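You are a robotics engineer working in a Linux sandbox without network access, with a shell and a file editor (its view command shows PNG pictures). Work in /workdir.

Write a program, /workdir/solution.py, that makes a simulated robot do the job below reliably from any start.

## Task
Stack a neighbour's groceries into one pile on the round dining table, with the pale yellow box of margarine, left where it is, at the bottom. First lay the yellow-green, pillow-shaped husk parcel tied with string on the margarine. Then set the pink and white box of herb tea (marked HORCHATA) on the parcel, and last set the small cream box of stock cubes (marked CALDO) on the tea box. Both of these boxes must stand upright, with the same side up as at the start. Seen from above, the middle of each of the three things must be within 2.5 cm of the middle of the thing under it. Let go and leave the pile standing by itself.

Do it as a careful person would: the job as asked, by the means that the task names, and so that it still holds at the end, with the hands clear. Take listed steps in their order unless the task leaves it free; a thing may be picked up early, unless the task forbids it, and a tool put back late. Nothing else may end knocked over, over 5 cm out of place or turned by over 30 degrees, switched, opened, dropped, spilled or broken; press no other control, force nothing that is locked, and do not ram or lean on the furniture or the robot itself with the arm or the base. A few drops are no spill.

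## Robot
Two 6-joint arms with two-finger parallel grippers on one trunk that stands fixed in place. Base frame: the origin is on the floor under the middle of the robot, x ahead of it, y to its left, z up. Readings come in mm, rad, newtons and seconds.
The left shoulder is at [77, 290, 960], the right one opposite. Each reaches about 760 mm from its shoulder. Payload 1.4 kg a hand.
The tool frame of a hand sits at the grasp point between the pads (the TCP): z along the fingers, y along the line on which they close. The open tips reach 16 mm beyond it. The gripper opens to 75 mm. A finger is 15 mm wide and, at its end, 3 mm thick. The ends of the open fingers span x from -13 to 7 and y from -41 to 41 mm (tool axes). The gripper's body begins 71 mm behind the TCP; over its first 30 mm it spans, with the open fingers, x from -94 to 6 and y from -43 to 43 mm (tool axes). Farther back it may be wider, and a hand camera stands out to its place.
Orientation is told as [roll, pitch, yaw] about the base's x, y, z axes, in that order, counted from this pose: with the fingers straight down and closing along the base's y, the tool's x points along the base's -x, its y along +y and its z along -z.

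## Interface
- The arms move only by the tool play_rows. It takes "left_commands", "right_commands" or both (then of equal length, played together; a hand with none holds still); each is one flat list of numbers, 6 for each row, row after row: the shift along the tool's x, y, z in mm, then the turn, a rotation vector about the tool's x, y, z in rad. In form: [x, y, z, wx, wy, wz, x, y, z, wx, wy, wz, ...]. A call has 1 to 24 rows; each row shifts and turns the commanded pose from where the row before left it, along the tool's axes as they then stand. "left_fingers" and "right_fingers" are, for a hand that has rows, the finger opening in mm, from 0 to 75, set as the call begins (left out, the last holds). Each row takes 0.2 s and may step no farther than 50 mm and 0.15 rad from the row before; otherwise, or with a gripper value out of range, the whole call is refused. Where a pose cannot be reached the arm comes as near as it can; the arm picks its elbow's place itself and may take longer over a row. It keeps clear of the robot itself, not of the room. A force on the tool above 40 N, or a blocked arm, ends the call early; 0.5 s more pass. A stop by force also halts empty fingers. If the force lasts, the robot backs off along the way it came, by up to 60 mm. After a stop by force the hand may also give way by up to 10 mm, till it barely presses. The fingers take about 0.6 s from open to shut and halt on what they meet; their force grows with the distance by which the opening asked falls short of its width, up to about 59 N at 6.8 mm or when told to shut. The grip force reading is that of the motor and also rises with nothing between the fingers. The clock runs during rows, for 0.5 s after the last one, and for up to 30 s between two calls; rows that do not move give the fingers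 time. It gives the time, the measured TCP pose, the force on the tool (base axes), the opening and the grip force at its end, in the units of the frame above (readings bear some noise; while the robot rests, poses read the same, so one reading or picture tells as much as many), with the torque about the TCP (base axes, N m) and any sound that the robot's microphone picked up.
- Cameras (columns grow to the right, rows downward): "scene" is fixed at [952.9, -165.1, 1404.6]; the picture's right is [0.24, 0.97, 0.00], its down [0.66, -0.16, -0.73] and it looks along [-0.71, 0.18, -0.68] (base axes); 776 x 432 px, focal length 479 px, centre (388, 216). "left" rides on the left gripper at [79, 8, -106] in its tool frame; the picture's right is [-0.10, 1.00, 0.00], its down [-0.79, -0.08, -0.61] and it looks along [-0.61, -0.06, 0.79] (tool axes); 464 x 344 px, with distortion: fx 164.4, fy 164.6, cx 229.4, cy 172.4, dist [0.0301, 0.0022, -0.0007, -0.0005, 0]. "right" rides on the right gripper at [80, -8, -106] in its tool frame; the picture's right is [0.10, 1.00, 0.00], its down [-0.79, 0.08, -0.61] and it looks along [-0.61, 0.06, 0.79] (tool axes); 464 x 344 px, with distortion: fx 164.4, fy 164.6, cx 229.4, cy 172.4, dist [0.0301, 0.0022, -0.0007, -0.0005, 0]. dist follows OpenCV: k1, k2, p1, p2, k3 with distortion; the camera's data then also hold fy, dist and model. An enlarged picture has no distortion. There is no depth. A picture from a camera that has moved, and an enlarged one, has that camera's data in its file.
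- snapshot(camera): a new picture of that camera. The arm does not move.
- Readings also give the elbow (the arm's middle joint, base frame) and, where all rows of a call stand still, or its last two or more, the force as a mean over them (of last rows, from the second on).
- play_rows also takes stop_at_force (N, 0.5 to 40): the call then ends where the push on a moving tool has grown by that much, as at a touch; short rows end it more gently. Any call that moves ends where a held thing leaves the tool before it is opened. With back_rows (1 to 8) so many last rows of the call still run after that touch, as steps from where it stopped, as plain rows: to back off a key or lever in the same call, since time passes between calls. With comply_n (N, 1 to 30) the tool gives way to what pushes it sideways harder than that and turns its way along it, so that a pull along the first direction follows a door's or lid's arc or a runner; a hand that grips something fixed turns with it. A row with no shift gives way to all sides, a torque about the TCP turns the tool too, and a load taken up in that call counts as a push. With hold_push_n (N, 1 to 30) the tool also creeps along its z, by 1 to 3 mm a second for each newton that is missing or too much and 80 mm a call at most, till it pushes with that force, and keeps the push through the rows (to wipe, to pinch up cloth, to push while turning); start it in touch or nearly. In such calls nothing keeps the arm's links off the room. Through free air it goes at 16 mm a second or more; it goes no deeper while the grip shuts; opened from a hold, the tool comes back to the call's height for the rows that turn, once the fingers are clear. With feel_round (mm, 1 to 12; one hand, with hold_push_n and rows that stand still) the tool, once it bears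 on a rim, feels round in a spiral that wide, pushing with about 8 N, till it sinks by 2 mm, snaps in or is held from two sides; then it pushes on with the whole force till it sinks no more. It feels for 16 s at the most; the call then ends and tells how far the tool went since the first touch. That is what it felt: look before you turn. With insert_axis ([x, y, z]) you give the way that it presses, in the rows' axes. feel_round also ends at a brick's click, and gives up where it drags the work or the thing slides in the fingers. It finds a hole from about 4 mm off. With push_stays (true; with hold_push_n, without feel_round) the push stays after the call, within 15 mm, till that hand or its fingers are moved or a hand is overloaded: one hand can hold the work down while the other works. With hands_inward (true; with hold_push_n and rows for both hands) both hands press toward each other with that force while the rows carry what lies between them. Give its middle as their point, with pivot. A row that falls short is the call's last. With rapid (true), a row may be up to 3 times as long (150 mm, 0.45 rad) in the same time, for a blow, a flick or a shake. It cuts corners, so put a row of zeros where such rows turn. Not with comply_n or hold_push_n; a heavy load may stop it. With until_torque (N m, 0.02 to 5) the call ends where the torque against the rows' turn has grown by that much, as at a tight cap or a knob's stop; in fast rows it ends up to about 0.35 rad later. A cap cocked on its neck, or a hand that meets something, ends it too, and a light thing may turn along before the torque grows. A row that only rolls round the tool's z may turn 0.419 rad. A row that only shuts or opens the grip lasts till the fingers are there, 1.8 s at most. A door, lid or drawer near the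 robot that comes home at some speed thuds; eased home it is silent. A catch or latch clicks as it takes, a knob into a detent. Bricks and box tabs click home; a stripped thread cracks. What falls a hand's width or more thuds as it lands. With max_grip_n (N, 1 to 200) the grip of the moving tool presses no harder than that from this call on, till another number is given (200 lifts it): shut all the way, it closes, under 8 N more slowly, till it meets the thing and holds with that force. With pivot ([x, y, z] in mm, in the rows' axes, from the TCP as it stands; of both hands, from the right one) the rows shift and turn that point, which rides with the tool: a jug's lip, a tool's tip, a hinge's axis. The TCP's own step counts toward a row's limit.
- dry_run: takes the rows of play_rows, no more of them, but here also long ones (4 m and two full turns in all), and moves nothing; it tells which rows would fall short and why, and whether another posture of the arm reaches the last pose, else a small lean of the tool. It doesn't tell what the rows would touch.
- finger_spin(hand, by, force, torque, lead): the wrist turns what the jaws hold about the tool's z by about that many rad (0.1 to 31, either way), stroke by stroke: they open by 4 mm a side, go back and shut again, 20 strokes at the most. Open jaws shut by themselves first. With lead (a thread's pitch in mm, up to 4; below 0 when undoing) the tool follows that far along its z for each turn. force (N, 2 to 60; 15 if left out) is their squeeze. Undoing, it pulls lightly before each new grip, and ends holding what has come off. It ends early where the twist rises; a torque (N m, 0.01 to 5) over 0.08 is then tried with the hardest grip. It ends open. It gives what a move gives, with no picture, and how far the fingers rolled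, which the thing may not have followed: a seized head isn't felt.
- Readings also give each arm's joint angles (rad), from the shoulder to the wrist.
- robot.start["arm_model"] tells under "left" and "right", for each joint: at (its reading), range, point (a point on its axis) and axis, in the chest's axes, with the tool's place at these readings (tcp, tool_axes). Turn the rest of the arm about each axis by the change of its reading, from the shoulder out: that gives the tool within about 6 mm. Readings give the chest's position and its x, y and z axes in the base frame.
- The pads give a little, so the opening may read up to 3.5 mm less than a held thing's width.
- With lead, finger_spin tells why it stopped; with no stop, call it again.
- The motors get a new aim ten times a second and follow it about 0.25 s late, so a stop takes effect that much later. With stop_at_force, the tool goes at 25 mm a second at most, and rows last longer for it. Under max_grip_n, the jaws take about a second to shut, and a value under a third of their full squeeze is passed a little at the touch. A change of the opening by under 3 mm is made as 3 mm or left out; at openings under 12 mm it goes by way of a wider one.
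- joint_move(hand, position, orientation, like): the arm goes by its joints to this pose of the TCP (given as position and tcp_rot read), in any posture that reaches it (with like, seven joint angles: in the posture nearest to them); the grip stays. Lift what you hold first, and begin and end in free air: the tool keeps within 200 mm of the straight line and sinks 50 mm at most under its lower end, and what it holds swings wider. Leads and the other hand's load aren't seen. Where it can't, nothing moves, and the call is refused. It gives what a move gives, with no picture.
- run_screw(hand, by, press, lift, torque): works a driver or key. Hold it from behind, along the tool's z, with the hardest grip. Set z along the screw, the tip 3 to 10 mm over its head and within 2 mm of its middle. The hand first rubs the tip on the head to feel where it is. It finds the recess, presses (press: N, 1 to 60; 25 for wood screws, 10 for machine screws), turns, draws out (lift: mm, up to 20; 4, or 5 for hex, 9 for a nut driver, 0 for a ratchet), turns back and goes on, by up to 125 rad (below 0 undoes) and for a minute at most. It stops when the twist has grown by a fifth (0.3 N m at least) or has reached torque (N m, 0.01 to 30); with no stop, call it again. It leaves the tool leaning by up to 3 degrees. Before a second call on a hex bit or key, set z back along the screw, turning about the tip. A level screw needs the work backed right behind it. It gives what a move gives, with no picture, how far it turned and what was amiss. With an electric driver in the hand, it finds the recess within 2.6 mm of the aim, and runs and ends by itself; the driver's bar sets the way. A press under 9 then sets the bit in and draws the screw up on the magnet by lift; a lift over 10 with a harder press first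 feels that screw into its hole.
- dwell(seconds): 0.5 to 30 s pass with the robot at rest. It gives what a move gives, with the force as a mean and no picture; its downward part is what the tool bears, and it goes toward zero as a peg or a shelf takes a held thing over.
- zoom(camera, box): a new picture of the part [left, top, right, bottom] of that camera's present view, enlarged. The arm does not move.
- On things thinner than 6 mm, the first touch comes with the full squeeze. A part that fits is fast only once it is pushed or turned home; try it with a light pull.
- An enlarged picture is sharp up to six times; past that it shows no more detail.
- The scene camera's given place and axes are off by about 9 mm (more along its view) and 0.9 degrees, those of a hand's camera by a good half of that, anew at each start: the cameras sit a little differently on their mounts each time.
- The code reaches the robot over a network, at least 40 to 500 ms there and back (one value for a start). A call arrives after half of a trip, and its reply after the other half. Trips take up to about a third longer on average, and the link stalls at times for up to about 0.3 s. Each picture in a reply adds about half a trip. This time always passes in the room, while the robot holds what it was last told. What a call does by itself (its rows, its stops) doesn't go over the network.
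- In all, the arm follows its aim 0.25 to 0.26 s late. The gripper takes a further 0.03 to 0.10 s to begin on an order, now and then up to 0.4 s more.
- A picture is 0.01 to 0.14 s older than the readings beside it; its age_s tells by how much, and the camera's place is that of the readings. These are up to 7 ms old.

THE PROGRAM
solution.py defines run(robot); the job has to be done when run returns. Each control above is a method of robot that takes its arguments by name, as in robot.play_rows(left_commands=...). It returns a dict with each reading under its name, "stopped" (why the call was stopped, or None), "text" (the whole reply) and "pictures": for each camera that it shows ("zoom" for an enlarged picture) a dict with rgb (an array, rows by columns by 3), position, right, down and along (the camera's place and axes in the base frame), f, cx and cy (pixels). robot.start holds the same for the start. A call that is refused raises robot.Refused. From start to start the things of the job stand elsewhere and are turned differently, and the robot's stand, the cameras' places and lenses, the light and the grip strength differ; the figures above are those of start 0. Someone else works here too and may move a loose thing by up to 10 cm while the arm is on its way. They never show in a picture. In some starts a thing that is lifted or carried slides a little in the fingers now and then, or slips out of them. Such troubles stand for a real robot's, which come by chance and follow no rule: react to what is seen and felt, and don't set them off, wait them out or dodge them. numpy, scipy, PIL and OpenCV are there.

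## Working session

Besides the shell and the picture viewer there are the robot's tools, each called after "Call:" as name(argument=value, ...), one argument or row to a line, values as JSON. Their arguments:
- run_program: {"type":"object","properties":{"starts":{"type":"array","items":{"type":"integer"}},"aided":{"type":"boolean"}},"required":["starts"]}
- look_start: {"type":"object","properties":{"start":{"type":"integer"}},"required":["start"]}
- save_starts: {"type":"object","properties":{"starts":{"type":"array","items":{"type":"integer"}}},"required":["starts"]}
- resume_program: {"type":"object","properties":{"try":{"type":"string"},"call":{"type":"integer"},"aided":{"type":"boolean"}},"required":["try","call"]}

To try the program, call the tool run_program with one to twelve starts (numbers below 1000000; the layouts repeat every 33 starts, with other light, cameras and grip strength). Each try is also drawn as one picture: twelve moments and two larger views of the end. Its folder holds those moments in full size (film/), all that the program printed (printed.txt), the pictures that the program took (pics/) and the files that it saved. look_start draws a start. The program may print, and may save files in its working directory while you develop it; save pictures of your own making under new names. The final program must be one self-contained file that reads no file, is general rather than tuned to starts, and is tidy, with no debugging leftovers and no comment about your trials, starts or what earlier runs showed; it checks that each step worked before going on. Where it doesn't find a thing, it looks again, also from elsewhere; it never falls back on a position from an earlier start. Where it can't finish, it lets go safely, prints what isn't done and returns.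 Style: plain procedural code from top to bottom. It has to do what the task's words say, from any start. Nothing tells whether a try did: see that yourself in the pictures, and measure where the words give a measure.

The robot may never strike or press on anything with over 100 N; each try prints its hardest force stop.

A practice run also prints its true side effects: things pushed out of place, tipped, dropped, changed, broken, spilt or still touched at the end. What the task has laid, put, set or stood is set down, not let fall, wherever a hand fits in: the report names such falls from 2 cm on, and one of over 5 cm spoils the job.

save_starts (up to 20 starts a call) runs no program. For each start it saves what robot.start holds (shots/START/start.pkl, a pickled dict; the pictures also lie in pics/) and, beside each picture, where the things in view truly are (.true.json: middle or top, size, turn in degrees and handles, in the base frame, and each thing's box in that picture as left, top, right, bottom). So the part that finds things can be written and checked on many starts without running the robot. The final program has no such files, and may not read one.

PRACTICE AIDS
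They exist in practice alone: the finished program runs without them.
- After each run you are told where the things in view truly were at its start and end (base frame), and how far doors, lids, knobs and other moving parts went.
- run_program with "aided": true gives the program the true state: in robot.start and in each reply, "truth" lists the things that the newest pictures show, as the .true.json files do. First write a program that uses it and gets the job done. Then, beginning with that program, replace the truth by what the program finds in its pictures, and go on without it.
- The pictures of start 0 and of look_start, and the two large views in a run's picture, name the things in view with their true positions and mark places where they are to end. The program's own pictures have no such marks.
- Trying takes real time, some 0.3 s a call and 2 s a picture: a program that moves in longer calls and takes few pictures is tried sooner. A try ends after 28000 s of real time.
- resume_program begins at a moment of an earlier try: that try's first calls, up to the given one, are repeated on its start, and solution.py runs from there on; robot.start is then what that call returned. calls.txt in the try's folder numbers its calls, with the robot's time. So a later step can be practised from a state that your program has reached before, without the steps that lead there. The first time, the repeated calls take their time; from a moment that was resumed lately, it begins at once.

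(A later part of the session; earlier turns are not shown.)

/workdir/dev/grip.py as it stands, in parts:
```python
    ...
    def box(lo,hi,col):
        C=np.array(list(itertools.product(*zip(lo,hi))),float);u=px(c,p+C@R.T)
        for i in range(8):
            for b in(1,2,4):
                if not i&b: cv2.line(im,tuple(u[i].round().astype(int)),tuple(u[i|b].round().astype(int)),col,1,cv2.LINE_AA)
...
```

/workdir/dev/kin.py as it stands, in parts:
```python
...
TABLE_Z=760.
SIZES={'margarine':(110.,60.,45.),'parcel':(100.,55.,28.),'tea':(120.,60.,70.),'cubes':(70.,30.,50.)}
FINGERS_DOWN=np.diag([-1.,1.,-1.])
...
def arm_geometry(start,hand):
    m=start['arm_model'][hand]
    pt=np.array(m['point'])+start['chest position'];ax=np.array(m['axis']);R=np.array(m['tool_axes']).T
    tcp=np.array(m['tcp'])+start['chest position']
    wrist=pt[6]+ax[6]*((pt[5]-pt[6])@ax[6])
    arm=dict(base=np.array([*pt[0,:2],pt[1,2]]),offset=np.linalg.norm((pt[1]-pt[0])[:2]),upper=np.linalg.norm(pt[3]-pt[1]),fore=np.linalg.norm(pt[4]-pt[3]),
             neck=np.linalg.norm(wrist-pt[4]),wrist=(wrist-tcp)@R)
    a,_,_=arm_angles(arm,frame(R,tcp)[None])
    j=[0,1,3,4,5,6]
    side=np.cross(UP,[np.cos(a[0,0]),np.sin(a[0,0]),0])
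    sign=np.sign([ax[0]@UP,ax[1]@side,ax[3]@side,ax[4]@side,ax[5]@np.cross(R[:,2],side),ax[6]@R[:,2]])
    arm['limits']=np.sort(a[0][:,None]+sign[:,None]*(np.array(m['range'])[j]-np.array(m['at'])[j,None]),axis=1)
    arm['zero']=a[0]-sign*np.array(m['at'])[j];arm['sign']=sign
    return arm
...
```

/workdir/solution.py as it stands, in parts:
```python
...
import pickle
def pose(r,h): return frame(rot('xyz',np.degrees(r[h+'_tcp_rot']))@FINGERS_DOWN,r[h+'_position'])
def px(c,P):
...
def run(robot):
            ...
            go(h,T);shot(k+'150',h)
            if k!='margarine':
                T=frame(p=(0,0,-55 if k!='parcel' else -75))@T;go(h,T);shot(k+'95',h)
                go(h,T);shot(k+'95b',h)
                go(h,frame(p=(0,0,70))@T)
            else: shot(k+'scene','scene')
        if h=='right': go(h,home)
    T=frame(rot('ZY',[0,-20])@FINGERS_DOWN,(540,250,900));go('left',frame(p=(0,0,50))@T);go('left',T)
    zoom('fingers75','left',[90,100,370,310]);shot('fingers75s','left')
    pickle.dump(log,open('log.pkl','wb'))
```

View /workdir/dev/v.png

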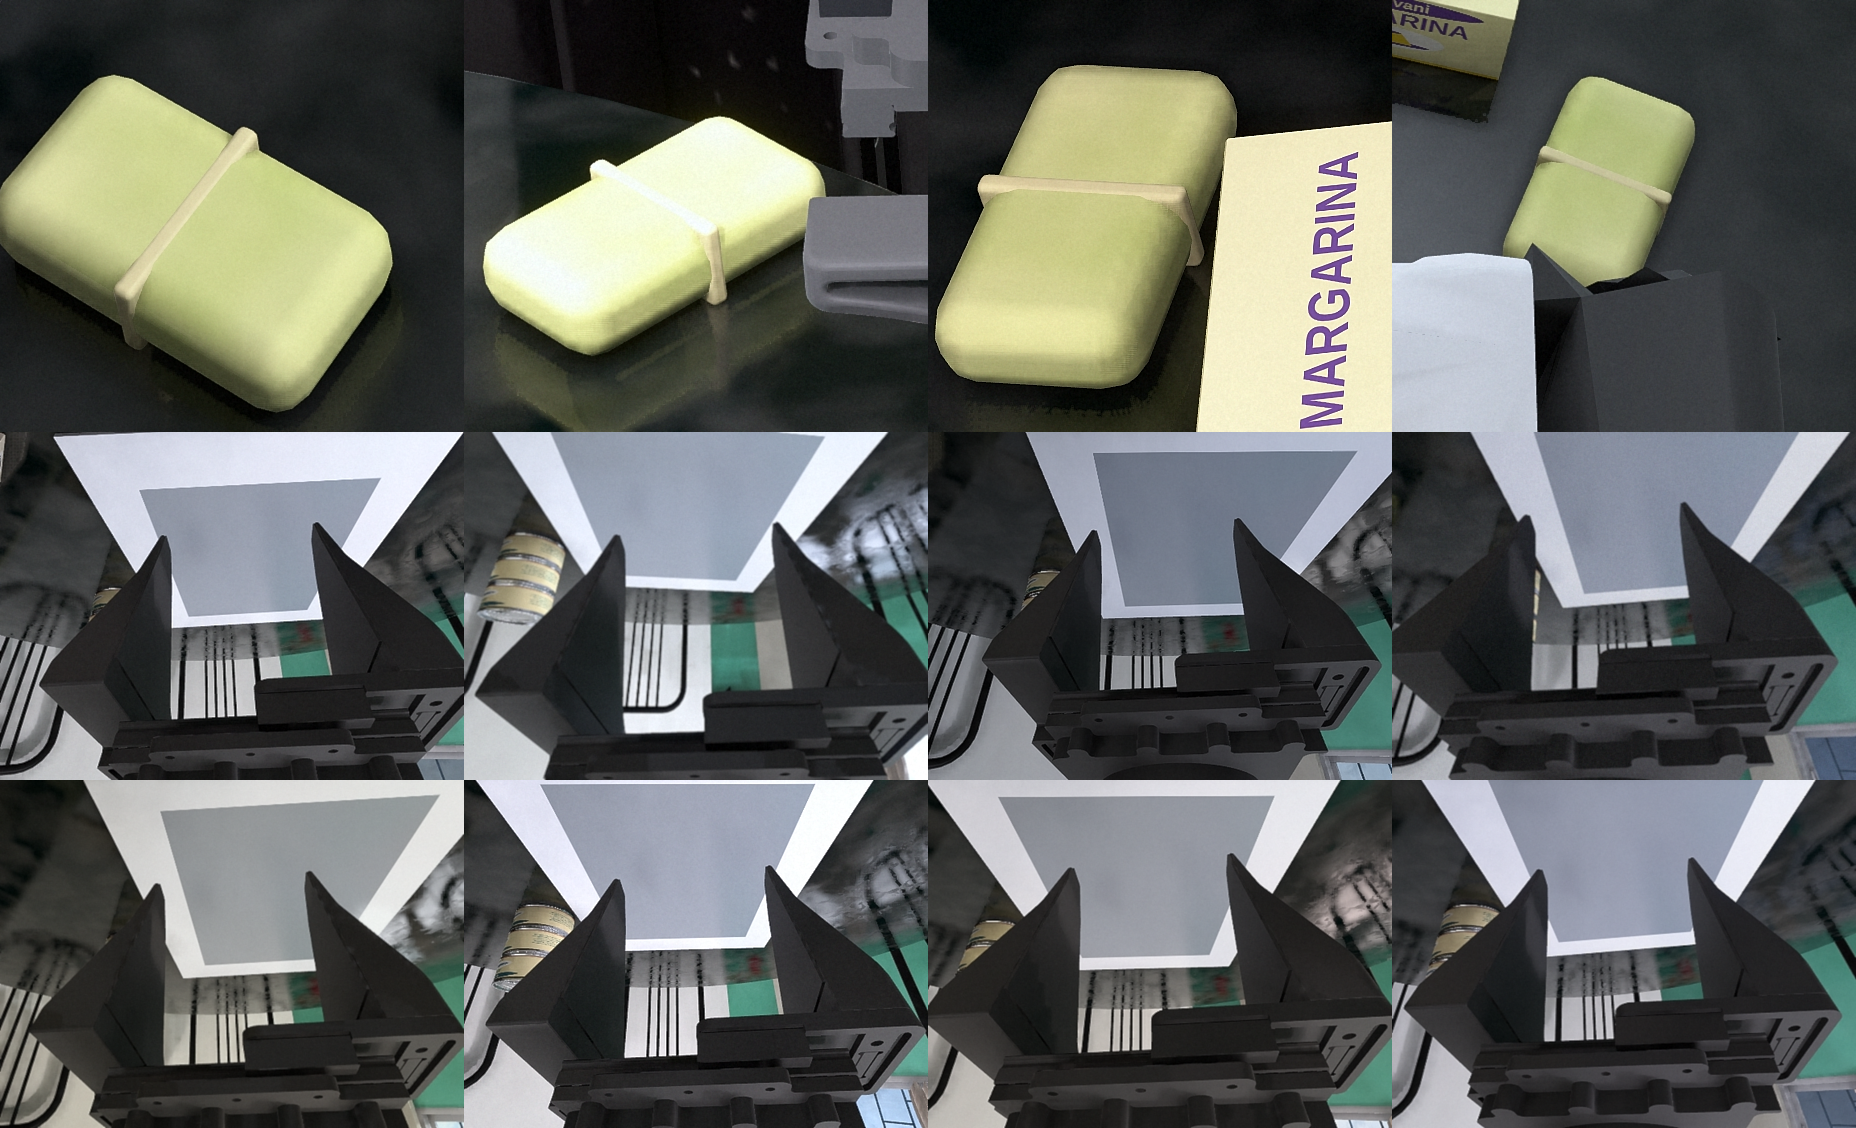

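```bash
cd /workdir; mkdir -p src; cat > src/a_head.py <<'E'
"""Stack the parcel, the tea box and the stock cubes on the margarine.

The things are found by fitting their outlines to the scene camera's pictures. Since the arms'
readings are off, every grip and every set-down is steered by the hand's own camera.
Poses are 4 x 4 matrices in the base frame; lengths are in mm, angles in degrees unless noted.
"""
import itertools

import cv2
import numpy as np
from scipy.optimize import least_squares
from scipy.spatial import ConvexHull
from scipy.spatial.transform import Rotation

TABLE_Z = 760.0
TABLE_RADIUS = 555.0
SIZE = {"margarine": (110.0, 60.0, 45.0), "parcel": (100.0, 55.0, 28.0),
        "tea": (120.0, 60.0, 70.0), "cubes": (70.0, 30.0, 50.0)}
ROUNDING = {"margarine": 0.0, "parcel": 11.0, "tea": 0.0, "cubes": 0.0}
PILE = ("margarine", "parcel", "tea", "cubes")
HANDS = ("left", "right")
OPEN = 75.0
UP = np.array([0.0, 0.0, 1.0])
FINGERS_DOWN = np.diag([-1.0, 1.0, -1.0])


# ---------------------------------------------------------------- poses and solids

def frame(R=np.eye(3), p=(0.0, 0.0, 0.0)):
    """A pose, or a stack of poses, from rotations and positions."""
    R, p = np.asarray(R, float), np.asarray(p, float)
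    T = np.zeros(np.broadcast_shapes(R.shape[:-2], p.shape[:-1]) + (4, 4))
    T[..., :3, :3], T[..., :3, 3], T[..., 3, 3] = R, p, 1.0
    return T


def turn(axes, degrees):
    return Rotation.from_euler(axes, degrees, degrees=True).as_matrix()


def nudge(step):
    """The pose for a shift and a rotation vector in degrees, six numbers in all."""
    step = np.asarray(step, float)
    return frame(Rotation.from_rotvec(step[..., 3:], degrees=True).as_matrix(), step[..., :3])


def step_of(T):
    return np.r_[T[:3, 3], Rotation.from_matrix(T[:3, :3]).as_rotvec(degrees=True)]


def inv(T):
    return np.linalg.inv(T)


def raised(T, height):
    return frame(p=np.multiply.outer(height, UP)) @ T


def rotate(T, vectors):
    return vectors @ np.swapaxes(T[..., :3, :3], -1, -2)


def place(T, points):
    return rotate(T, points) + T[..., None, :3, 3]


def unit(vectors):
    return vectors / (np.linalg.norm(vectors, axis=-1, keepdims=True) + 1e-9)


def corners(size):
    return np.array(list(itertools.product((-0.5, 0.5), repeat=3))) * size


def box_distance(points, T, size):
    """Signed distance of points from a box."""
    out = np.abs((points - T[:3, 3]) @ T[:3, :3]) - np.array(size) / 2
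    return np.linalg.norm(np.maximum(out, 0), axis=-1) + np.minimum(out.max(-1), 0)


def hidden(eye, points, solids):
    """Which points lie behind one of the convex solids, each given by its vertices."""
    result = np.zeros(points.shape[:-1], bool)
    for vertices in solids:
        planes = np.unique(ConvexHull(vertices).equations.round(5), axis=0)
        outside = planes[:, :3] @ eye + planes[:, 3]
        slope = (points - eye) @ planes[:, :3].T
        crossing = -outside / np.where(slope == 0, 1e-9, slope)
        enter = np.where(slope < 0, crossing, 0).max(-1)
        leave = np.where(slope < 0, 1, crossing).min(-1)
        result |= np.maximum(enter, 0) < np.minimum(leave, 1)
    return result

E
cat > src/c_vision.py <<'E'

# ---------------------------------------------------------------- pictures

def make_view(picture, pose=None):
    """A picture with its camera's pose and its edge directions at three degrees of blur."""
    if pose is None:
        pose = frame(np.column_stack([picture[a] for a in ("right", "down", "along")]), picture["position"])
    rgb = cv2.GaussianBlur(np.asarray(picture["rgb"], np.float32), (0, 0), 0.8)
    logs = np.log(rgb + 25)
    gx, gy = (cv2.Sobel(logs, cv2.CV_32F, *order, scale=1 / 8) for order in ((1, 0), (0, 1)))
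    xx, yy, xy = (gx * gx).mean(2), (gy * gy).mean(2), (gx * gy).mean(2)
    field = np.dstack([xx - yy, 2 * xy]) / (xx + yy + 0.03 ** 2)[..., None]
    return {"pose": pose, "rgb": rgb, "lens": picture.get("dist"),
            "focal": np.array([picture["f"], picture.get("fy", picture["f"])]),
            "centre": np.array([picture["cx"], picture["cy"]]) - 0.5,
            "fields": [cv2.GaussianBlur(field, (0, 0), blur) for blur in (0.6, 1.5, 3.0)]}


def pixels(view, points):
    """Picture coordinates of points given in the camera's frame; far outside if behind it."""
    ahead = points[..., 2] > 0.3 * np.hypot(points[..., 0], points[..., 1]) + 1
    x, y = (np.where(ahead, points[..., i] / np.maximum(points[..., 2], 1), 9) for i in (0, 1))
    if view["lens"] is not None:
        k1, k2, p1, p2, k3 = view["lens"]
        r2 = x * x + y * y
        gain = 1 + r2 * (k1 + r2 * (k2 + r2 * k3))
        x, y = (x * gain + 2 * p1 * x * y + p2 * (r2 + 2 * x * x),
                y * gain + 2 * p2 * x * y + p1 * (r2 + 2 * y * y))
    return np.stack([x, y], -1) * view["focal"] + view["centre"]


def in_picture(view, spots, border=3):
    rows, columns = view["rgb"].shape[:2]
    return ((spots > border) & (spots < np.array([columns, rows]) - 1 - border)).all(-1)


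def sample(image, spots):
    rows, columns = image.shape[:2]
    at = np.clip(np.rint(spots), 0, [columns - 1, rows - 1]).astype(int)
    return image[at[..., 1], at[..., 0]]


def edge_match(view, points, tangents, blur):
    """How well the picture shows an edge of the right direction at each point (camera's frame)."""
    spots = pixels(view, points)
    along = unit(pixels(view, points + tangents) - spots)
    field = sample(view["fields"][blur], spots)
    match = field[..., 0] * (along[..., 1] ** 2 - along[..., 0] ** 2) - 2 * field[..., 1] * along.prod(-1)
    return np.where(in_picture(view, spots), match, 0)


def nearest_edges(view, points, tangents, reach):
    """For each point: the strongest edge nearby, its normal and how clear it is."""
    spots = pixels(view, points)
    along = unit(pixels(view, points + tangents) - spots)
    normal = along[:, ::-1] * [1, -1]
    offsets = np.arange(-reach - 1, reach + 1.1, 0.5)
    profile = 0
    for side in (-1.5, 0, 1.5):
        grid = ((spots + side * along)[:, None] + offsets[:, None] * normal[:, None]).astype(np.float32)
        profile = profile + cv2.remap(view["rgb"], grid, None, cv2.INTER_LINEAR,
                                      borderMode=cv2.BORDER_REPLICATE) / 3
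    change = np.linalg.norm(profile[:, 2:] - profile[:, :-2], axis=2) / np.sqrt(3)
    peak = (change[:, 1:-1] >= change[:, :-2]) & (change[:, 1:-1] > change[:, 2:])
    clear = change[:, 1:-1] / (change[:, 1:-1] + 1.5 + 0.04 * profile[:, 2:-2].mean(2))
    merit = peak * clear ** 2 * np.exp(-0.5 * (offsets[2:-2] / reach) ** 2)
    index, best = np.arange(len(spots)), merit.argmax(1)
    before, top, after = (change[index, best + k] for k in range(3))
    shift = offsets[2:-2][best] + np.clip(0.25 * (after - before) / (2 * top - before - after + 1e-6), -0.3, 0.3)
    return spots + shift[:, None] * normal, normal, merit[index, best] * in_picture(view, spots)


# ---------------------------------------------------------------- outlines and their fit

def outline(name, eye, spacing):
    """Points and tangents along a thing's edges, and which of them face an eye in its frame."""
    radius = ROUNDING[name]
    half = np.array(SIZE[name]) / 2 - radius
    points, tangents, first, second = [], [], [], []
    for axis, a, b in itertools.product(range(3), (-1, 1), (-1, 1)):
        along, one, other = np.roll(np.eye(3), -axis, 0) * [[1], [a], [b]]
        count = max(1, int(round(2 * half[axis] / spacing)))
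        for share in (np.arange(count) + 0.5) / count * 2 - 1:
            points.append((share * along + one + other) * half)
            tangents.append(along)
            first.append(one)
            second.append(other)
    points, tangents, first, second = map(np.array, (points, tangents, first, second))
    sight = eye[..., None, :] - points
    faces = [(sight * normal).sum(-1) > radius for normal in (first, second)]
    if radius == 0:
        return np.broadcast_to(points, sight.shape), tangents, faces[0] | faces[1]
    outward = unit(np.cross(tangents, sight))
    outward *= np.sign((outward * (first + second)).sum(-1, keepdims=True))
    return points + radius * outward, tangents, faces[0] ^ faces[1]


def solid(name, pose):
    return place(pose, corners(np.array(SIZE[name]) - 0.4 * ROUNDING[name] + 1.5))


def visible_outline(view, name, pose, solids, spacing=4.0):
    """The part of a thing's outline that the view can show, and its share of the whole."""
    eye = view["pose"][:3, 3]
    points, tangents, facing = outline(name, place(inv(pose), eye[None])[0], spacing)
    points, tangents = points[facing], tangents[facing]
    keep = in_picture(view, pixels(view, place(inv(view["pose"]) @ pose, points)))
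    keep &= ~hidden(eye, place(pose, points), solids)
    return points[keep], tangents[keep], keep.mean() if len(keep) else 0.0


def search_shift(view, points, tangents, pivot, spread, count=4):
    """The few best distinct steps about a pivot that bring an outline onto the picture's edges."""
    rng = np.random.default_rng(0)
    chosen = rng.permutation(len(points))[:140]
    points, tangents = place(inv(pivot), points[chosen]), rotate(inv(pivot), tangents[chosen])
    to_camera, spread = inv(view["pose"]) @ pivot, np.array(spread, float)

    def merit(draws, blur):
        T = (to_camera @ nudge(draws * spread)).astype(np.float32)
        match = edge_match(view, place(T, points.astype(np.float32)), rotate(T, tangents.astype(np.float32)), blur)
        return match.mean(1) - 0.004 / (1 + blur) * (draws ** 2).sum(1)

    def image_of(draws):
        return pixels(view, place(to_camera @ nudge(draws * spread), points[:30]))

    draws = rng.normal(size=(6000, 6)) * rng.uniform(0.3, 1.3, (6000, 1))
    draws = draws[np.argsort(-merit(draws, 2))[:400]]
    images, seeds = image_of(draws), []
    for i in range(len(draws)):
        if len(seeds) < 12 and all(np.abs(images[i] - images[j]).mean() > 3 for j in seeds):
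            seeds.append(i)
    draws = draws[seeds]
    pixels_per_unit = np.abs(image_of(np.eye(6) * 0.1) - image_of(np.zeros((1, 6)))).mean((1, 2)) * 10
    for blur, stride in ((2, 2.5), (2, 1.8), (1, 1.4), (1, 1.0), (1, 0.7), (0, 0.5), (0, 0.35)):
        width = np.minimum(stride / (pixels_per_unit + 1e-6), 0.25 * stride)
        trials = draws[:, None] + rng.normal(size=(len(draws), 100, 6)) * width * (np.arange(100) > 0)[:, None]
        merits = merit(trials.reshape(-1, 6), blur).reshape(len(draws), -1)
        draws = trials[np.arange(len(draws)), merits.argmax(1)]
    return draws[np.argsort(-merits.max(1))[:count]] * spread


def refine(view, bodies, pivot, spread, start):
    """Fit bodies (pose, points, tangents, slack) to the edges, by a common step and one each."""
    sigma = np.concatenate([spread] + [body[3] for body in bodies]).astype(float)
    free = sigma > 0
    to_camera, from_pivot = inv(view["pose"]), inv(pivot)

    def poses_for(x):
        steps = np.zeros(len(sigma))
        steps[free] = x * sigma[free]
        moves = nudge(steps.reshape(-1, 6))
        return pivot @ moves[0] @ from_pivot, [body[0] @ move for body, move in zip(bodies, moves[1:])]

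    def in_camera(x, part=1):
        common, poses = poses_for(x)
        carry = place if part == 1 else rotate
        return np.concatenate([carry(to_camera @ common @ pose, body[part]) for body, pose in zip(bodies, poses)])

    x = np.r_[start, np.zeros(6 * len(bodies))][free] / sigma[free]
    for reach in (4.0, 3.0, 2.0, 1.5):
        spots, normals, weights = nearest_edges(view, in_camera(x), in_camera(x, 2), reach)

        def misfit(x):
            gaps = ((pixels(view, in_camera(x)) - spots) * normals).sum(1) / (0.3 * reach)
            return np.r_[0.3 * reach * np.sign(gaps) * np.sqrt(weights * np.log1p(gaps ** 2)), x]

        x = least_squares(misfit, x, max_nfev=6).x
    match = edge_match(view, in_camera(x), in_camera(x, 2), 0)
    parts = np.split(match, np.cumsum([len(body[1]) for body in bodies])[:-1])
    common, poses = poses_for(x)
    return {"common": common, "poses": poses, "support": [part.mean() for part in parts],
            "merit": match.mean() - 0.002 * x @ x}


def align(view, bodies, pivot, spread):
    """Search widely, refine the best guesses and return the best fit."""
    points = np.concatenate([place(body[0], body[1]) for body in bodies])
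    tangents = np.concatenate([rotate(body[0], body[2]) for body in bodies])
    starts = search_shift(view, points, tangents, pivot, spread)
    return max((refine(view, bodies, pivot, spread, start) for start in starts), key=lambda fit: fit["merit"])

E
cat > dev/lib.py <<'E'
import glob,pickle,json,os,sys,time
_g=globals()
for _f in sorted(glob.glob('/workdir/src/[a-y]_*.py')): exec(compile(open(_f).read(),_f,'exec'),_g)
np.set_printoptions(precision=1,suppress=True,linewidth=200)
NAMES={'humita in its husk':'parcel','box of margarine':'margarine','box of herb tea':'tea','box of stock cubes':'cubes'}
def truth(L): return {NAMES[t['name']]:frame(turn('z',t['yaw']+90*(NAMES[t['name']]=='parcel')),[*t['centre'][:2],sum(t['foot_top_z'])/2]) for t in L if t['name'] in NAMES}
def load_start(s):
    return pickle.load(open(f'/workdir/shots/{s}/start.pkl','rb')),truth(json.load(open(f'/workdir/shots/{s}/pics/000_scene.true.json'))['things'])
STARTS=sorted(int(x) for x in os.listdir('/workdir/shots'))
DS=[0,2,3,4,9,12,14,22,23,25,27,28]
def load_log(s): return pickle.load(open(f'/workdir/runs/005_start{s}/log.pkl','rb'))
def pic(r): return list(r['pictures'].values())[0]
def canvas(view,k=2): return cv2.resize((255*(view['rgb'][:,:,::-1]/255)**.7).astype(np.uint8),None,fx=k,fy=k,interpolation=cv2.INTER_CUBIC)
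def dots(im,view,P,col,k=2):
    for u in pixels(view,place(inv(view['pose']),P)):
        if abs(u).max()<3000: cv2.circle(im,tuple(int(v) for v in ((u+.5)*k-.5)*4),4,col,-1,cv2.LINE_AA,2)
def sheet(ims,n,f='/workdir/dev/v.png'):
    ims=list(ims)
    while len(ims)%n: ims.append(ims[0]*0)
    cv2.imwrite(f,np.vstack([np.hstack(ims[i:i+n]) for i in range(0,len(ims),n)]))
def yaw_of(T): return np.degrees(np.arctan2(T[1,0],T[0,0]))
E
cat > dev/t_parcel.py <<'E'
from lib import *
import lib
for rad,size in [(9,(100,55,28)),(11,(100,55,28)),(12.5,(100,55,28)),(13.5,(100,55,28)),(11,(98,54,27)),(12.5,(100,55,26))]:
  lib.ROUNDING['parcel']=rad;lib.SIZE['parcel']=size;o=[];ims=[];dz=[]
  for s in (0,2,4,9,22,23,25,28):
    L=load_log(s);W=truth(L[0][3]['truth']);p=dict(pic(L[2][3]))
    p['rgb']=cv2.resize(p['rgb'],None,fx=.5,fy=.5,interpolation=cv2.INTER_AREA)
    for k in('f','cx','cy'):p[k]=p[k]/2
    v=make_view(p);pose=W['parcel']
    P,T,_=visible_outline(v,'parcel',pose,[],2)
    f=align(v,[(pose,P,T,np.zeros(6))],pose,[15,15,12,1,1,2]);o.append(f['support'][0])
    dz.append((inv(v['pose'])@f['common']@pose)[2,3]-(inv(v['pose'])@pose)[2,3])
    im=canvas(v);dots(im,v,place(f['common']@pose,P),(0,0,255));ims.append(im[:,150:630])
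  print(rad,size,np.mean(o).round(3),np.array(dz))
  if rad==12.5 and size[2]==28: sheet(ims,4)
E
cd dev; time python3 t_parcel.py
```

```text
9 (100, 55, 28) 0.879 [-1.2  3.8  6.1 37.5 10.2 26.1 28.2  7.1]
11 (100, 55, 28) 0.889 [-13.9  -7.6  -7.3  20.8  -3.3  17.8  16.6  -0.7]
12.5 (100, 55, 28) 0.887 [-23.4 -17.  -12.2   8.   -9.8  11.8   6.2  -6.1]
13.5 (100, 55, 28) 0.881 [-29.7 -24.1 -15.7  -0.5 -14.    7.4  -7.   -9.7]
11 (98, 54, 27) 0.891 [-29.6 -23.4 -24.    1.2 -19.9  -0.9  -1.3 -19.2]
12.5 (100, 55, 26) 0.87 [-30.9 -28.7 -17.   -3.  -14.7   6.8  -8.2 -10.5]
real	0m24.374s
user	0m23.001s
sys	0m1.278s
```

View /workdir/dev/v.png

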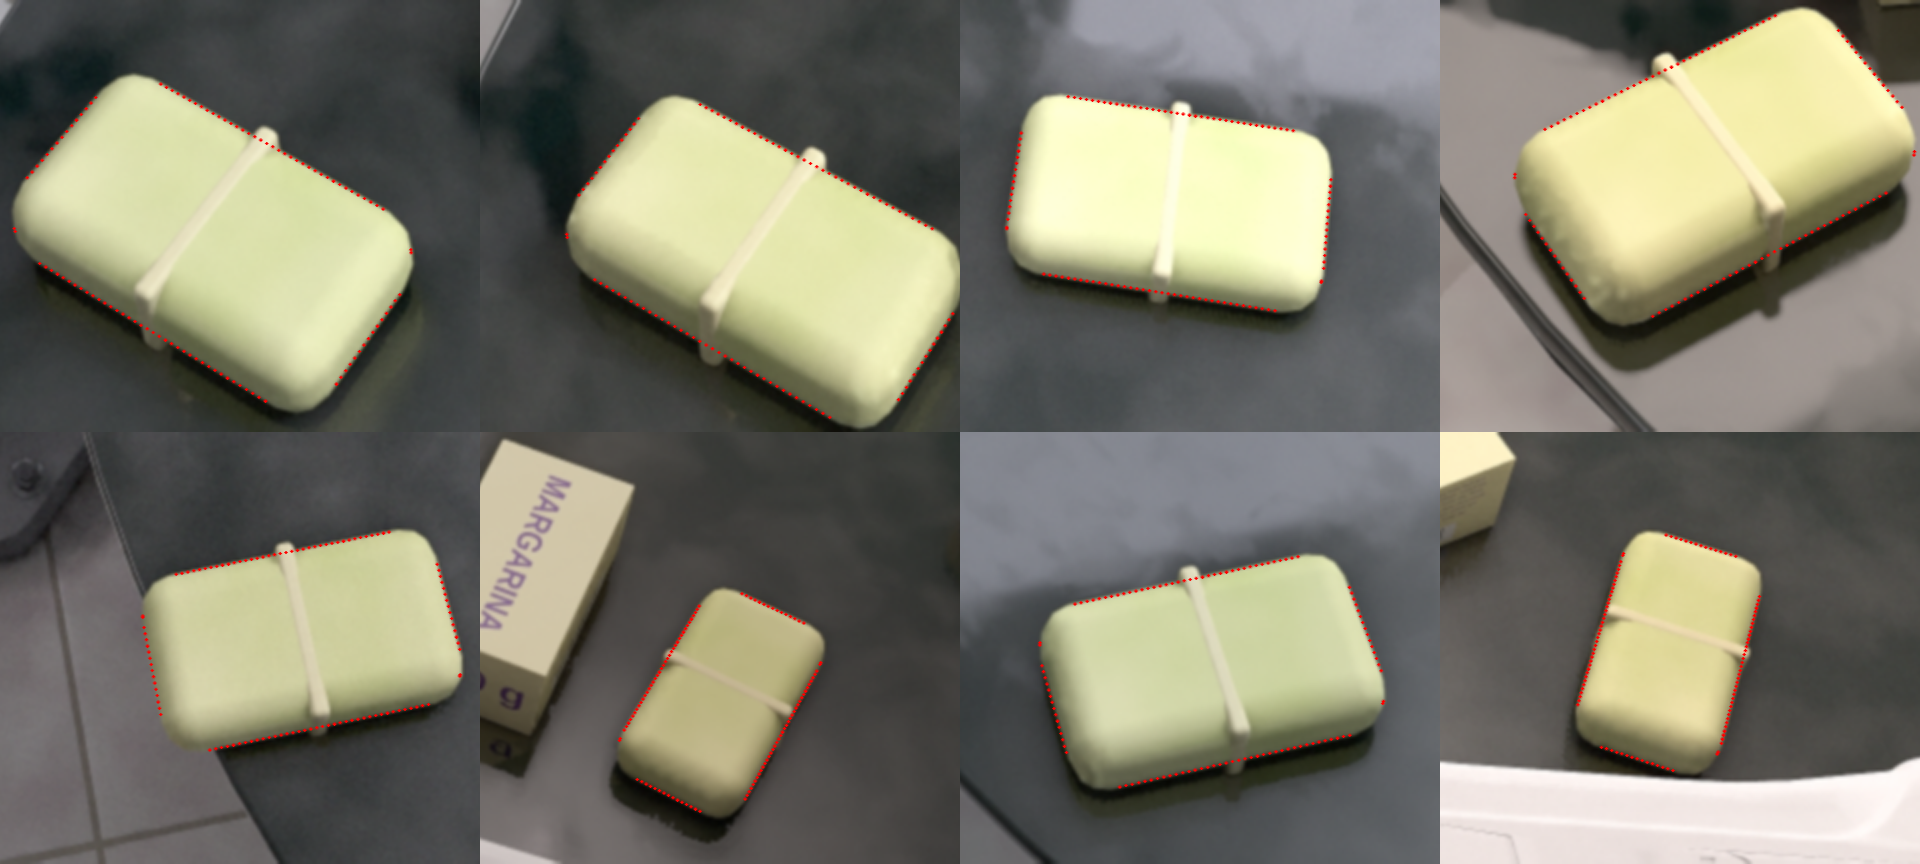

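```bash
cd /workdir; cat > src/d_find.py <<'E'

# ---------------------------------------------------------------- finding things anywhere

def tint(view, name, pose, solids):
    """Yellowness, redness and peak brightness of the faces that a view shows of a thing."""
    eye, size = view["pose"][:3, 3], np.array(SIZE[name])
    inside = np.array(list(itertools.product(np.linspace(-0.4, 0.4, 9), repeat=2)))
    points = []
    for axis, side in itertools.product(range(3), (-1, 1)):
        face = place(pose, np.roll(np.c_[np.full(len(inside), side / 2), inside], axis, 1) * size)
        slant = unit(eye - face.mean(0)) @ pose[:3, axis] * side
        if slant > 0.2:
            points.append(face)
    points = np.concatenate(points)
    spots = pixels(view, place(inv(view["pose"]), points))
    colours = sample(view["rgb"], spots[in_picture(view, spots) & ~hidden(eye, points, solids)])
    if len(colours) < 10:
        return np.zeros(3)
    everything = view["rgb"][::4, ::4].reshape(-1, 3)
    grey = np.median(np.log(everything + 8) - np.log(everything[:, 1:2] + 8), axis=0)
    unclipped = colours[np.argsort(colours.max(1))[:max(10, (colours.max(1) < 250).sum())]]
    red, green, blue = (np.log(unclipped + 8) - grey).mean(0)
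    return np.array([green - blue, red - green,
                     np.percentile(colours.mean(1), 90) / np.percentile(everything.mean(1), 99.5)])


def guesses(view, name, rest, floor, area, solids, count=6):
    """The likeliest poses of a thing that lies turned by rest on a level floor within an area."""
    eye, to_camera = view["pose"][:3, 3], inv(view["pose"])
    size = np.abs(rest) @ SIZE[name]
    brightness = cv2.dilate(view["rgb"].max(2), np.ones((3, 3)))
    bright = brightness > 0.5 * np.percentile(brightness, 99.5)
    (x0, y0), (x1, y1) = area
    tops = np.stack(np.meshgrid(np.arange(x0, x1, 4.0), np.arange(y0, y1, 4.0), floor + size[2]), -1).reshape(-1, 3)
    spots = pixels(view, place(to_camera, tops))
    tops = tops[sample(bright, spots) & in_picture(view, spots)]
    tops = tops[~hidden(eye, tops, solids)]
    face = np.array(list(itertools.product((-0.3, 0.3), (-0.25, 0.25), (0,)))) * size
    poses, merits = [], []
    for yaw in np.arange(0, 180, 7.5):
        R = turn("z", yaw)
        filled = sample(bright, pixels(view, place(to_camera, tops[:, None] + face @ R.T))).mean(1)
        T = frame(R @ rest, tops[filled > 0.7] - size[2] / 2 * UP)
        seen = (to_camera @ T).astype(np.float32)
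        points, tangents, facing = outline(name, inv(seen)[:, :3, 3], 18.0)
        used = facing.any(0)
        match = edge_match(view, place(seen, points[:, used]), rotate(seen, tangents[used]), 1)
        poses.append(T)
        merits.append((match * facing[:, used]).sum(1) / facing.sum(1))
    poses, merits, best = np.concatenate(poses), np.concatenate(merits), []
    while len(best) < count and (merits > 0.1).any():
        best.append(poses[merits.argmax()])
        near = np.linalg.norm(poses[:, :2, 3] - best[-1][:2, 3], axis=1) < 25
        merits[near] = 0
    return best

E
cat > dev/t_find.py <<'E'
from lib import *
import multiprocessing as mp
def one(s):
    d,W=load_start(s);v=make_view(d['pictures']['scene']);o=f'{s:2d}';t=time.time();rows=[]
    for k in PILE:
        res=[]
        for T in guesses(v,k,np.eye(3),760,((140,-560),(840,480)),[]):
            P,Tn,sh=visible_outline(v,k,T,[])
            f=max((refine(v,[(T,P,Tn,np.zeros(6))],T,[6,6,4,0,0,5],st) for st in [np.zeros(6)]),key=lambda f:f['merit'])
            T=f['common']@T
            who=[j for j in W if np.linalg.norm((W[j]-T)[:2,3])<45]
            res.append((f['support'][0],who[0] if who else '-',tint(v,k,T,[]),np.linalg.norm((W[k]-T)[:2,3]),(yaw_of(T)-yaw_of(W[k])+90)%180-90))
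            rows.append((s,k,*res[-1]))
        good=[r for r in res if r[1]==k];bad=[r for r in res if r[1]!=k]
        g=max(good,key=lambda r:r[0]) if good else None;b=max(bad,key=lambda r:r[0]) if bad else (0,'-')
        o+=f' |{k[:3]} '+(f'{g[0]:.2f} e{g[3]:2.0f},{g[4]:2.0f} y{g[2][0]*100:3.0f} r{g[2][1]*100:3.0f}' if g else 'MISSED')+f' ({b[0]:.2f}{b[1][:1]})'
    return o+f' {time.time()-t:.0f}s',rows
if __name__=='__main__':
    R=[]
    for o,r in mp.Pool(2).imap(one,STARTS): print(o);R+=r
    pickle.dump(R,open('find.pkl','wb'))
E
cd dev; export OMP_NUM_THREADS=1 OPENBLAS_NUM_THREADS=1; time python3 t_find.py
```

```text
 0 |mar 0.89 e10, 0 y 22 r  4 (0.55-) |par 0.89 e10, 0 y 37 r -1 (0.83c) |tea 0.86 e 9,-0 y  2 r 11 (0.55-) |cub 0.83 e 8,-0 y 13 r  5 (0.53-) 22s
 1 |mar 0.86 e10,-0 y 21 r  3 (0.62t) |par 0.96 e 9, 0 y 35 r -1 (0.76m) |tea 0.82 e12,-0 y -1 r 12 (0.47m) |cub 0.78 e11,-0 y 10 r  5 (0.54-) 25s
 2 |mar 0.89 e16,-0 y 24 r  4 (0.61t) |par 0.90 e17, 0 y 37 r -1 (0.51-) |tea 0.85 e16,-1 y -2 r 10 (0.45-) |cub 0.71 e16,-1 y 15 r  6 (0.61-) 19s
 3 |mar 0.84 e15,-2 y 19 r  6 (0.53-) |par 0.78 e15,-1 y 22 r -1 (0.77-) |tea 0.71 e26,-1 y -2 r 14 (0.64m) |cub 0.64 e22,-1 y  8 r  6 (0.60-) 14s
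 4 |mar 0.86 e13, 1 y 21 r  4 (0.62t) |par 0.91 e10, 0 y 38 r -0 (0.76m) |tea 0.82 e16, 1 y -1 r 11 (0.63m) |cub 0.65 e16, 1 y 10 r  5 (0.53-) 23s
 5 |mar 0.82 e 9,-0 y 20 r  3 (0.62t) |par 0.90 e 9, 0 y 35 r -0 (0.69-) |tea 0.75 e11,-0 y -3 r 12 (0.49-) |cub 0.59 e10,-0 y 13 r  5 (0.58-) 14s
 6 |mar 0.89 e 7, 1 y 22 r  4 (0.66-) |par 0.89 e 5, 0 y 37 r -0 (0.67m) |tea 0.85 e10,-0 y -2 r 11 (0.53m) |cub 0.80 e10, 0 y 13 r  6 (0.51-) 20s
 8 |mar 0.84 e21,-1 y 22 r  6 (0.73t) |par 0.89 e21,-1 y 37 r -1 (0.70m) |tea 0.85 e19, 0 y -0 r 11 (0.52-) |cub 0.77 e20,-0 y 18 r  5 (0.54-) 22s
 9 |mar 0.79 e24,-0 y 22 r  5 (0.59t) |par 0.81 e21,-0 y 30 r -0 (0.81-) |tea 0.84 e22,-1 y -4 r 15 (0.46-) |cub 0.74 e22,-1 y 16 r  8 (0.54-) 14s
10 |mar 0.89 e 7,-0 y 22 r  4 (0.52-) |par 0.87 e 8,-1 y 37 r -0 (0.81-) |tea 0.88 e11,-0 y  0 r 12 (0.56m) |cub 0.83 e14, 1 y  9 r  5 (0.52-) 15s
11 |mar 0.89 e18, 0 y 22 r  4 (0.63t) |par 0.88 e18, 1 y 37 r -1 (0.65m) |tea 0.85 e23, 1 y -1 r 10 (0.59-) |cub 0.62 e19, 0 y 15 r  5 (0.53t) 15s
12 |mar 0.76 e11, 1 y 19 r  5 (0.47-) |par 0.85 e10, 0 y 40 r -1 (0.74m) |tea 0.88 e11, 0 y -3 r  9 (0.51-) |cub 0.83 e11, 1 y  8 r  4 (0.38-) 3s
13 |mar 0.82 e11,-0 y 24 r  4 (0.59t) |par 0.87 e12, 0 y 32 r -0 (0.78-) |tea 0.83 e11, 0 y -3 r 13 (0.50-) |cub 0.69 e14,-0 y 10 r  7 (0.49-) 10s
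14 |mar 0.82 e23, 0 y 18 r  2 (0.56t) |par 0.92 e23, 1 y 36 r -2 (0.89m) |tea 0.72 e21, 0 y -4 r 13 (0.60-) |cub MISSED (0.53m) 17s
15 |mar 0.82 e 9, 0 y 17 r  6 (0.59t) |par 0.94 e 9,-0 y 36 r -0 (0.80m) |tea 0.76 e 9, 0 y -1 r 13 (0.53m) |cub 0.60 e10, 3 y 14 r  8 (0.54-) 14s
16 |mar 0.75 e25, 1 y 16 r  3 (0.64t) |par 0.85 e22, 0 y 35 r  0 (0.82t) |tea 0.60 e35, 0 y -0 r 11 (0.58m) |cub 0.70 e32,-0 y 10 r  7 (0.57-) 9s
17 |mar 0.83 e 7,-0 y 17 r  3 (0.49-) |par 0.84 e 9,-0 y 37 r -0 (0.71-) |tea 0.75 e 5,-0 y -5 r  9 (0.52-) |cub 0.75 e 6,-0 y  8 r  5 (0.64-) 10s
18 |mar 0.81 e13, 0 y 14 r  2 (0.56t) |par MISSED (0.80m) |tea 0.75 e17, 0 y -2 r 10 (0.58m) |cub MISSED (0.53-) 14s
19 |mar 0.85 e 7,-2 y 20 r  3 (0.54-) |par 0.92 e 8,-1 y 36 r -1 (0.80m) |tea 0.75 e12,-1 y -3 r  9 (0.52-) |cub 0.76 e 8,-2 y 10 r  4 (0.52-) 21s
20 |mar 0.88 e 4,-0 y 19 r  4 (0.47t) |par 0.90 e 4, 0 y 37 r -1 (0.86m) |tea 0.90 e 5,-1 y -4 r 10 (0.47m) |cub 0.82 e 4,-0 y  8 r  4 (0.45-) 8s
21 |mar 0.90 e 7,-0 y 22 r  3 (0.48-) |par 0.89 e 6, 0 y 38 r -1 (0.78-) |tea 0.76 e16,-1 y -0 r 12 (0.50m) |cub 0.77 e13,-2 y 11 r  5 (0.70-) 30s
22 |mar 0.81 e20, 1 y 22 r  6 (0.55t) |par 0.91 e21, 1 y 36 r  1 (0.75m) |tea 0.82 e25, 1 y -2 r 12 (0.49p) |cub 0.70 e24, 1 y 10 r  6 (0.46t) 13s
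23 |mar 0.81 e23, 1 y 15 r  2 (0.61t) |par 0.91 e22, 1 y 33 r -0 (0.75m) |tea 0.58 e31, 0 y -2 r 11 (0.65m) |cub 0.67 e30, 1 y 10 r  7 (0.59m) 15s
24 |mar 0.83 e15, 1 y 17 r  5 (0.57t) |par 0.88 e11, 1 y 34 r  1 (0.78m) |tea 0.79 e22, 1 y -2 r 15 (0.47m) |cub 0.73 e22, 1 y  9 r  6 (0.64-) 12s
25 |mar 0.77 e 8, 0 y 15 r  4 (0.67t) |par 0.90 e 5, 0 y 37 r -0 (0.74m) |tea 0.82 e20,-0 y -1 r  9 (0.66m) |cub 0.82 e17,-0 y 10 r  6 (0.61-) 22s
26 |mar 0.84 e 9, 1 y 19 r  3 (0.57-) |par 0.89 e 5,-0 y 37 r  0 (0.75-) |tea 0.84 e21,-0 y -2 r  9 (0.59p) |cub 0.66 e19, 0 y 13 r  5 (0.53-) 21s
27 |mar 0.88 e14, 1 y 17 r  3 (0.52t) |par 0.82 e15, 0 y 38 r  0 (0.56c) |tea 0.80 e13, 0 y -3 r  8 (0.58m) |cub 0.83 e14, 0 y  6 r  4 (0.53m) 6s
28 |mar 0.81 e 5,-0 y 23 r  3 (0.52t) |par 0.92 e 4,-0 y 30 r -0 (0.80m) |tea 0.70 e 8,-0 y -2 r 13 (0.55m) |cub MISSED (0.49-) 21s
29 |mar 0.87 e29,-1 y 19 r  5 (0.60-) |par 0.94 e28,-0 y 33 r -1 (0.78-) |tea 0.63 e29,-0 y -0 r 10 (0.63-) |cub 0.81 e27,-0 y 12 r  4 (0.53-) 20s
30 |mar 0.90 e 7,-1 y 19 r  3 (0.50t) |par 0.95 e 4,-0 y 39 r -1 (0.65t) |tea 0.73 e 9,-1 y  1 r 10 (0.59m) |cub 0.80 e 8,-1 y 13 r  5 (0.54-) 14s
31 |mar 0.88 e 3, 1 y 19 r  3 (0.69t) |par 0.90 e 8, 1 y 39 r -0 (0.65-) |tea 0.84 e17, 1 y -0 r 12 (0.52-) |cub 0.81 e15, 1 y 10 r  5 (0.54-) 13s
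32 |mar 0.90 e10, 1 y 20 r  5 (0.64t) |par 0.89 e 9, 1 y 38 r  0 (0.79m) |tea 0.80 e 5,-1 y -2 r 11 (0.53m) |cub 0.78 e 7,-0 y 13 r  6 (0.64-) 17s
real	4m24.365s
user	8m16.429s
sys	0m10.267s
```

```bash
cd /workdir
cat > dev/t_fing.py <<'E'
from lib import *
def tool_pose(r,h): return frame(turn('xyz',np.degrees(r[h+'_tcp_rot']))@FINGERS_DOWN,r[h+'_position'])
V=[]
for s in DS:
    for t,h,m,r in load_log(s):
        if t=='fingers75' and s!=27:
            v=make_view(pic(r));v['pose']=inv(tool_pose(m,h))@v['pose'];V.append(v)
M=np.mean([v['pose'] for v in V],0);u,_,w=np.linalg.svd(M[:3,:3]);M[:3,:3]=u@w;M[:3,3]=[79,8,-106]
for v in V: v['pose']=M
X0=np.array([[-52,37.5,-30],[-20,37.5,2],[-4,37.5,16.],[3,38,18],[5,40.5,15],[5,45,-2],[5,52,-25],[5,60,-50],[2,63,-63],[-30,63,-66]])
def pts(X):
    P=[];T=[]
    for i,(a,b) in enumerate(zip(X[:-1],X[1:])):
        n=max(2,int(np.linalg.norm(X0[i+1]-X0[i])/2));P.append(a+(np.arange(n)[:,None]+.5)/n*(b-a));T.append(np.tile(unit(b-a),(n,1)))
    P=np.concatenate(P);T=np.concatenate(T);m=[1,-1,1]
    return np.r_[P,P*m],np.r_[T,T*m]
X=X0.copy();piv=M
for it in range(7):
    P,T=pts(X)
    if it in(0,3): D=[align(v,[(np.eye(4),P,T,np.zeros(6))],piv,[5,5,5,.7,.7,.7]) for v in V];S=np.array([step_of(inv(piv)@d['common']@piv) for d in D])
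    reach=[8,6,4,4,3,2,2][it]
    obs=[nearest_edges(v,place(nudge(s)@inv(piv),P),rotate(nudge(s)@inv(piv),T),reach) for v,s in zip(V,S)]
    sig=np.ones_like(X0)*8;sig[:3,1]=.05;sig[3,1]=1
    def res(z):
        X=z[:X0.size].reshape(-1,3);S=z[X0.size:].reshape(-1,6);P,_=pts(X);o=[]
        for v,s,(sp,n,w) in zip(V,S,obs):
            g=((pixels(v,place(nudge(s)@inv(piv),P))-sp)*n).sum(1)/(.3*reach);o.append(.3*reach*np.sign(g)*np.sqrt(w*np.log1p(g*g)))
        return np.r_[np.concatenate(o),((X-X0)/sig).ravel(),(S/[5,5,5,1.5,1.5,1.5]).ravel(),S.mean(0)*[5,5,5,30,30,30]]
    z=least_squares(res,np.r_[X.ravel(),S.ravel()],max_nfev=12).x
    X=z[:X0.size].reshape(-1,3);S=z[X0.size:].reshape(-1,6)
    print(it,np.mean([edge_match(v,place(nudge(s)@inv(piv),pts(X)[0]),rotate(nudge(s)@inv(piv),pts(X)[1]),0).mean() for v,s in zip(V,S)]).round(3))
print(X.round(1).tolist());print(S);print(S.std(0))
ims=[]
for v,s in list(zip(V,S))[:6]:
    im=canvas(v);dots(im,v,place(piv@nudge(s)@inv(piv),pts(X)[0]),(0,0,255));ims.append(im[130:660])
sheet(ims,2)
E
cd dev; export OMP_NUM_THREADS=1 OPENBLAS_NUM_THREADS=1; time python3 t_fing.py
```

```text
0 0.651
1 0.707
2 0.729
3 0.749
4 0.754
5 0.754
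6 0.748
[[-41.2, 37.5, -36.2], [-16.6, 37.5, 0.8], [-4.1, 37.5, 14.2], [6.4, 37.3, 13.5], [7.4, 39.6, 13.0], [8.2, 43.8, -15.0], [8.5, 51.2, -33.1], [9.7, 58.2, -53.5], [13.6, 55.6, -72.7], [-30.6, 58.3, -70.5]]
[[ 5.1  3.   1.2 -0.3 -0.  -0.2]
 [ 1.   4.6 -4.5  0.3  0.1  0.2]
 [ 3.8 -0.6  9.8 -0.4  0.2  0.2]
 [-6.5 -5.7 -3.2  0.1 -0.7  0.2]
 [ 2.2  3.   2.  -0.3 -0.3 -0. ]
 [-1.3  1.4  1.4  0.   0.3 -0.3]
 [-3.3 -3.7 -5.4 -0.1 -0.  -0.3]
 [-2.7 -2.5  1.4  0.2 -0.3  0.4]
 [-0.   0.1  5.9  0.8 -0.1  0.1]
 [-2.5  1.  -5.7 -0.   0.1 -0.6]
 [-5.   0.1 -3.1 -0.3 -0.  -0.3]]
[3.5 2.9 4.7 0.3 0.3 0.3]
real	0m25.683s
user	0m24.747s
sys	0m0.784s
```

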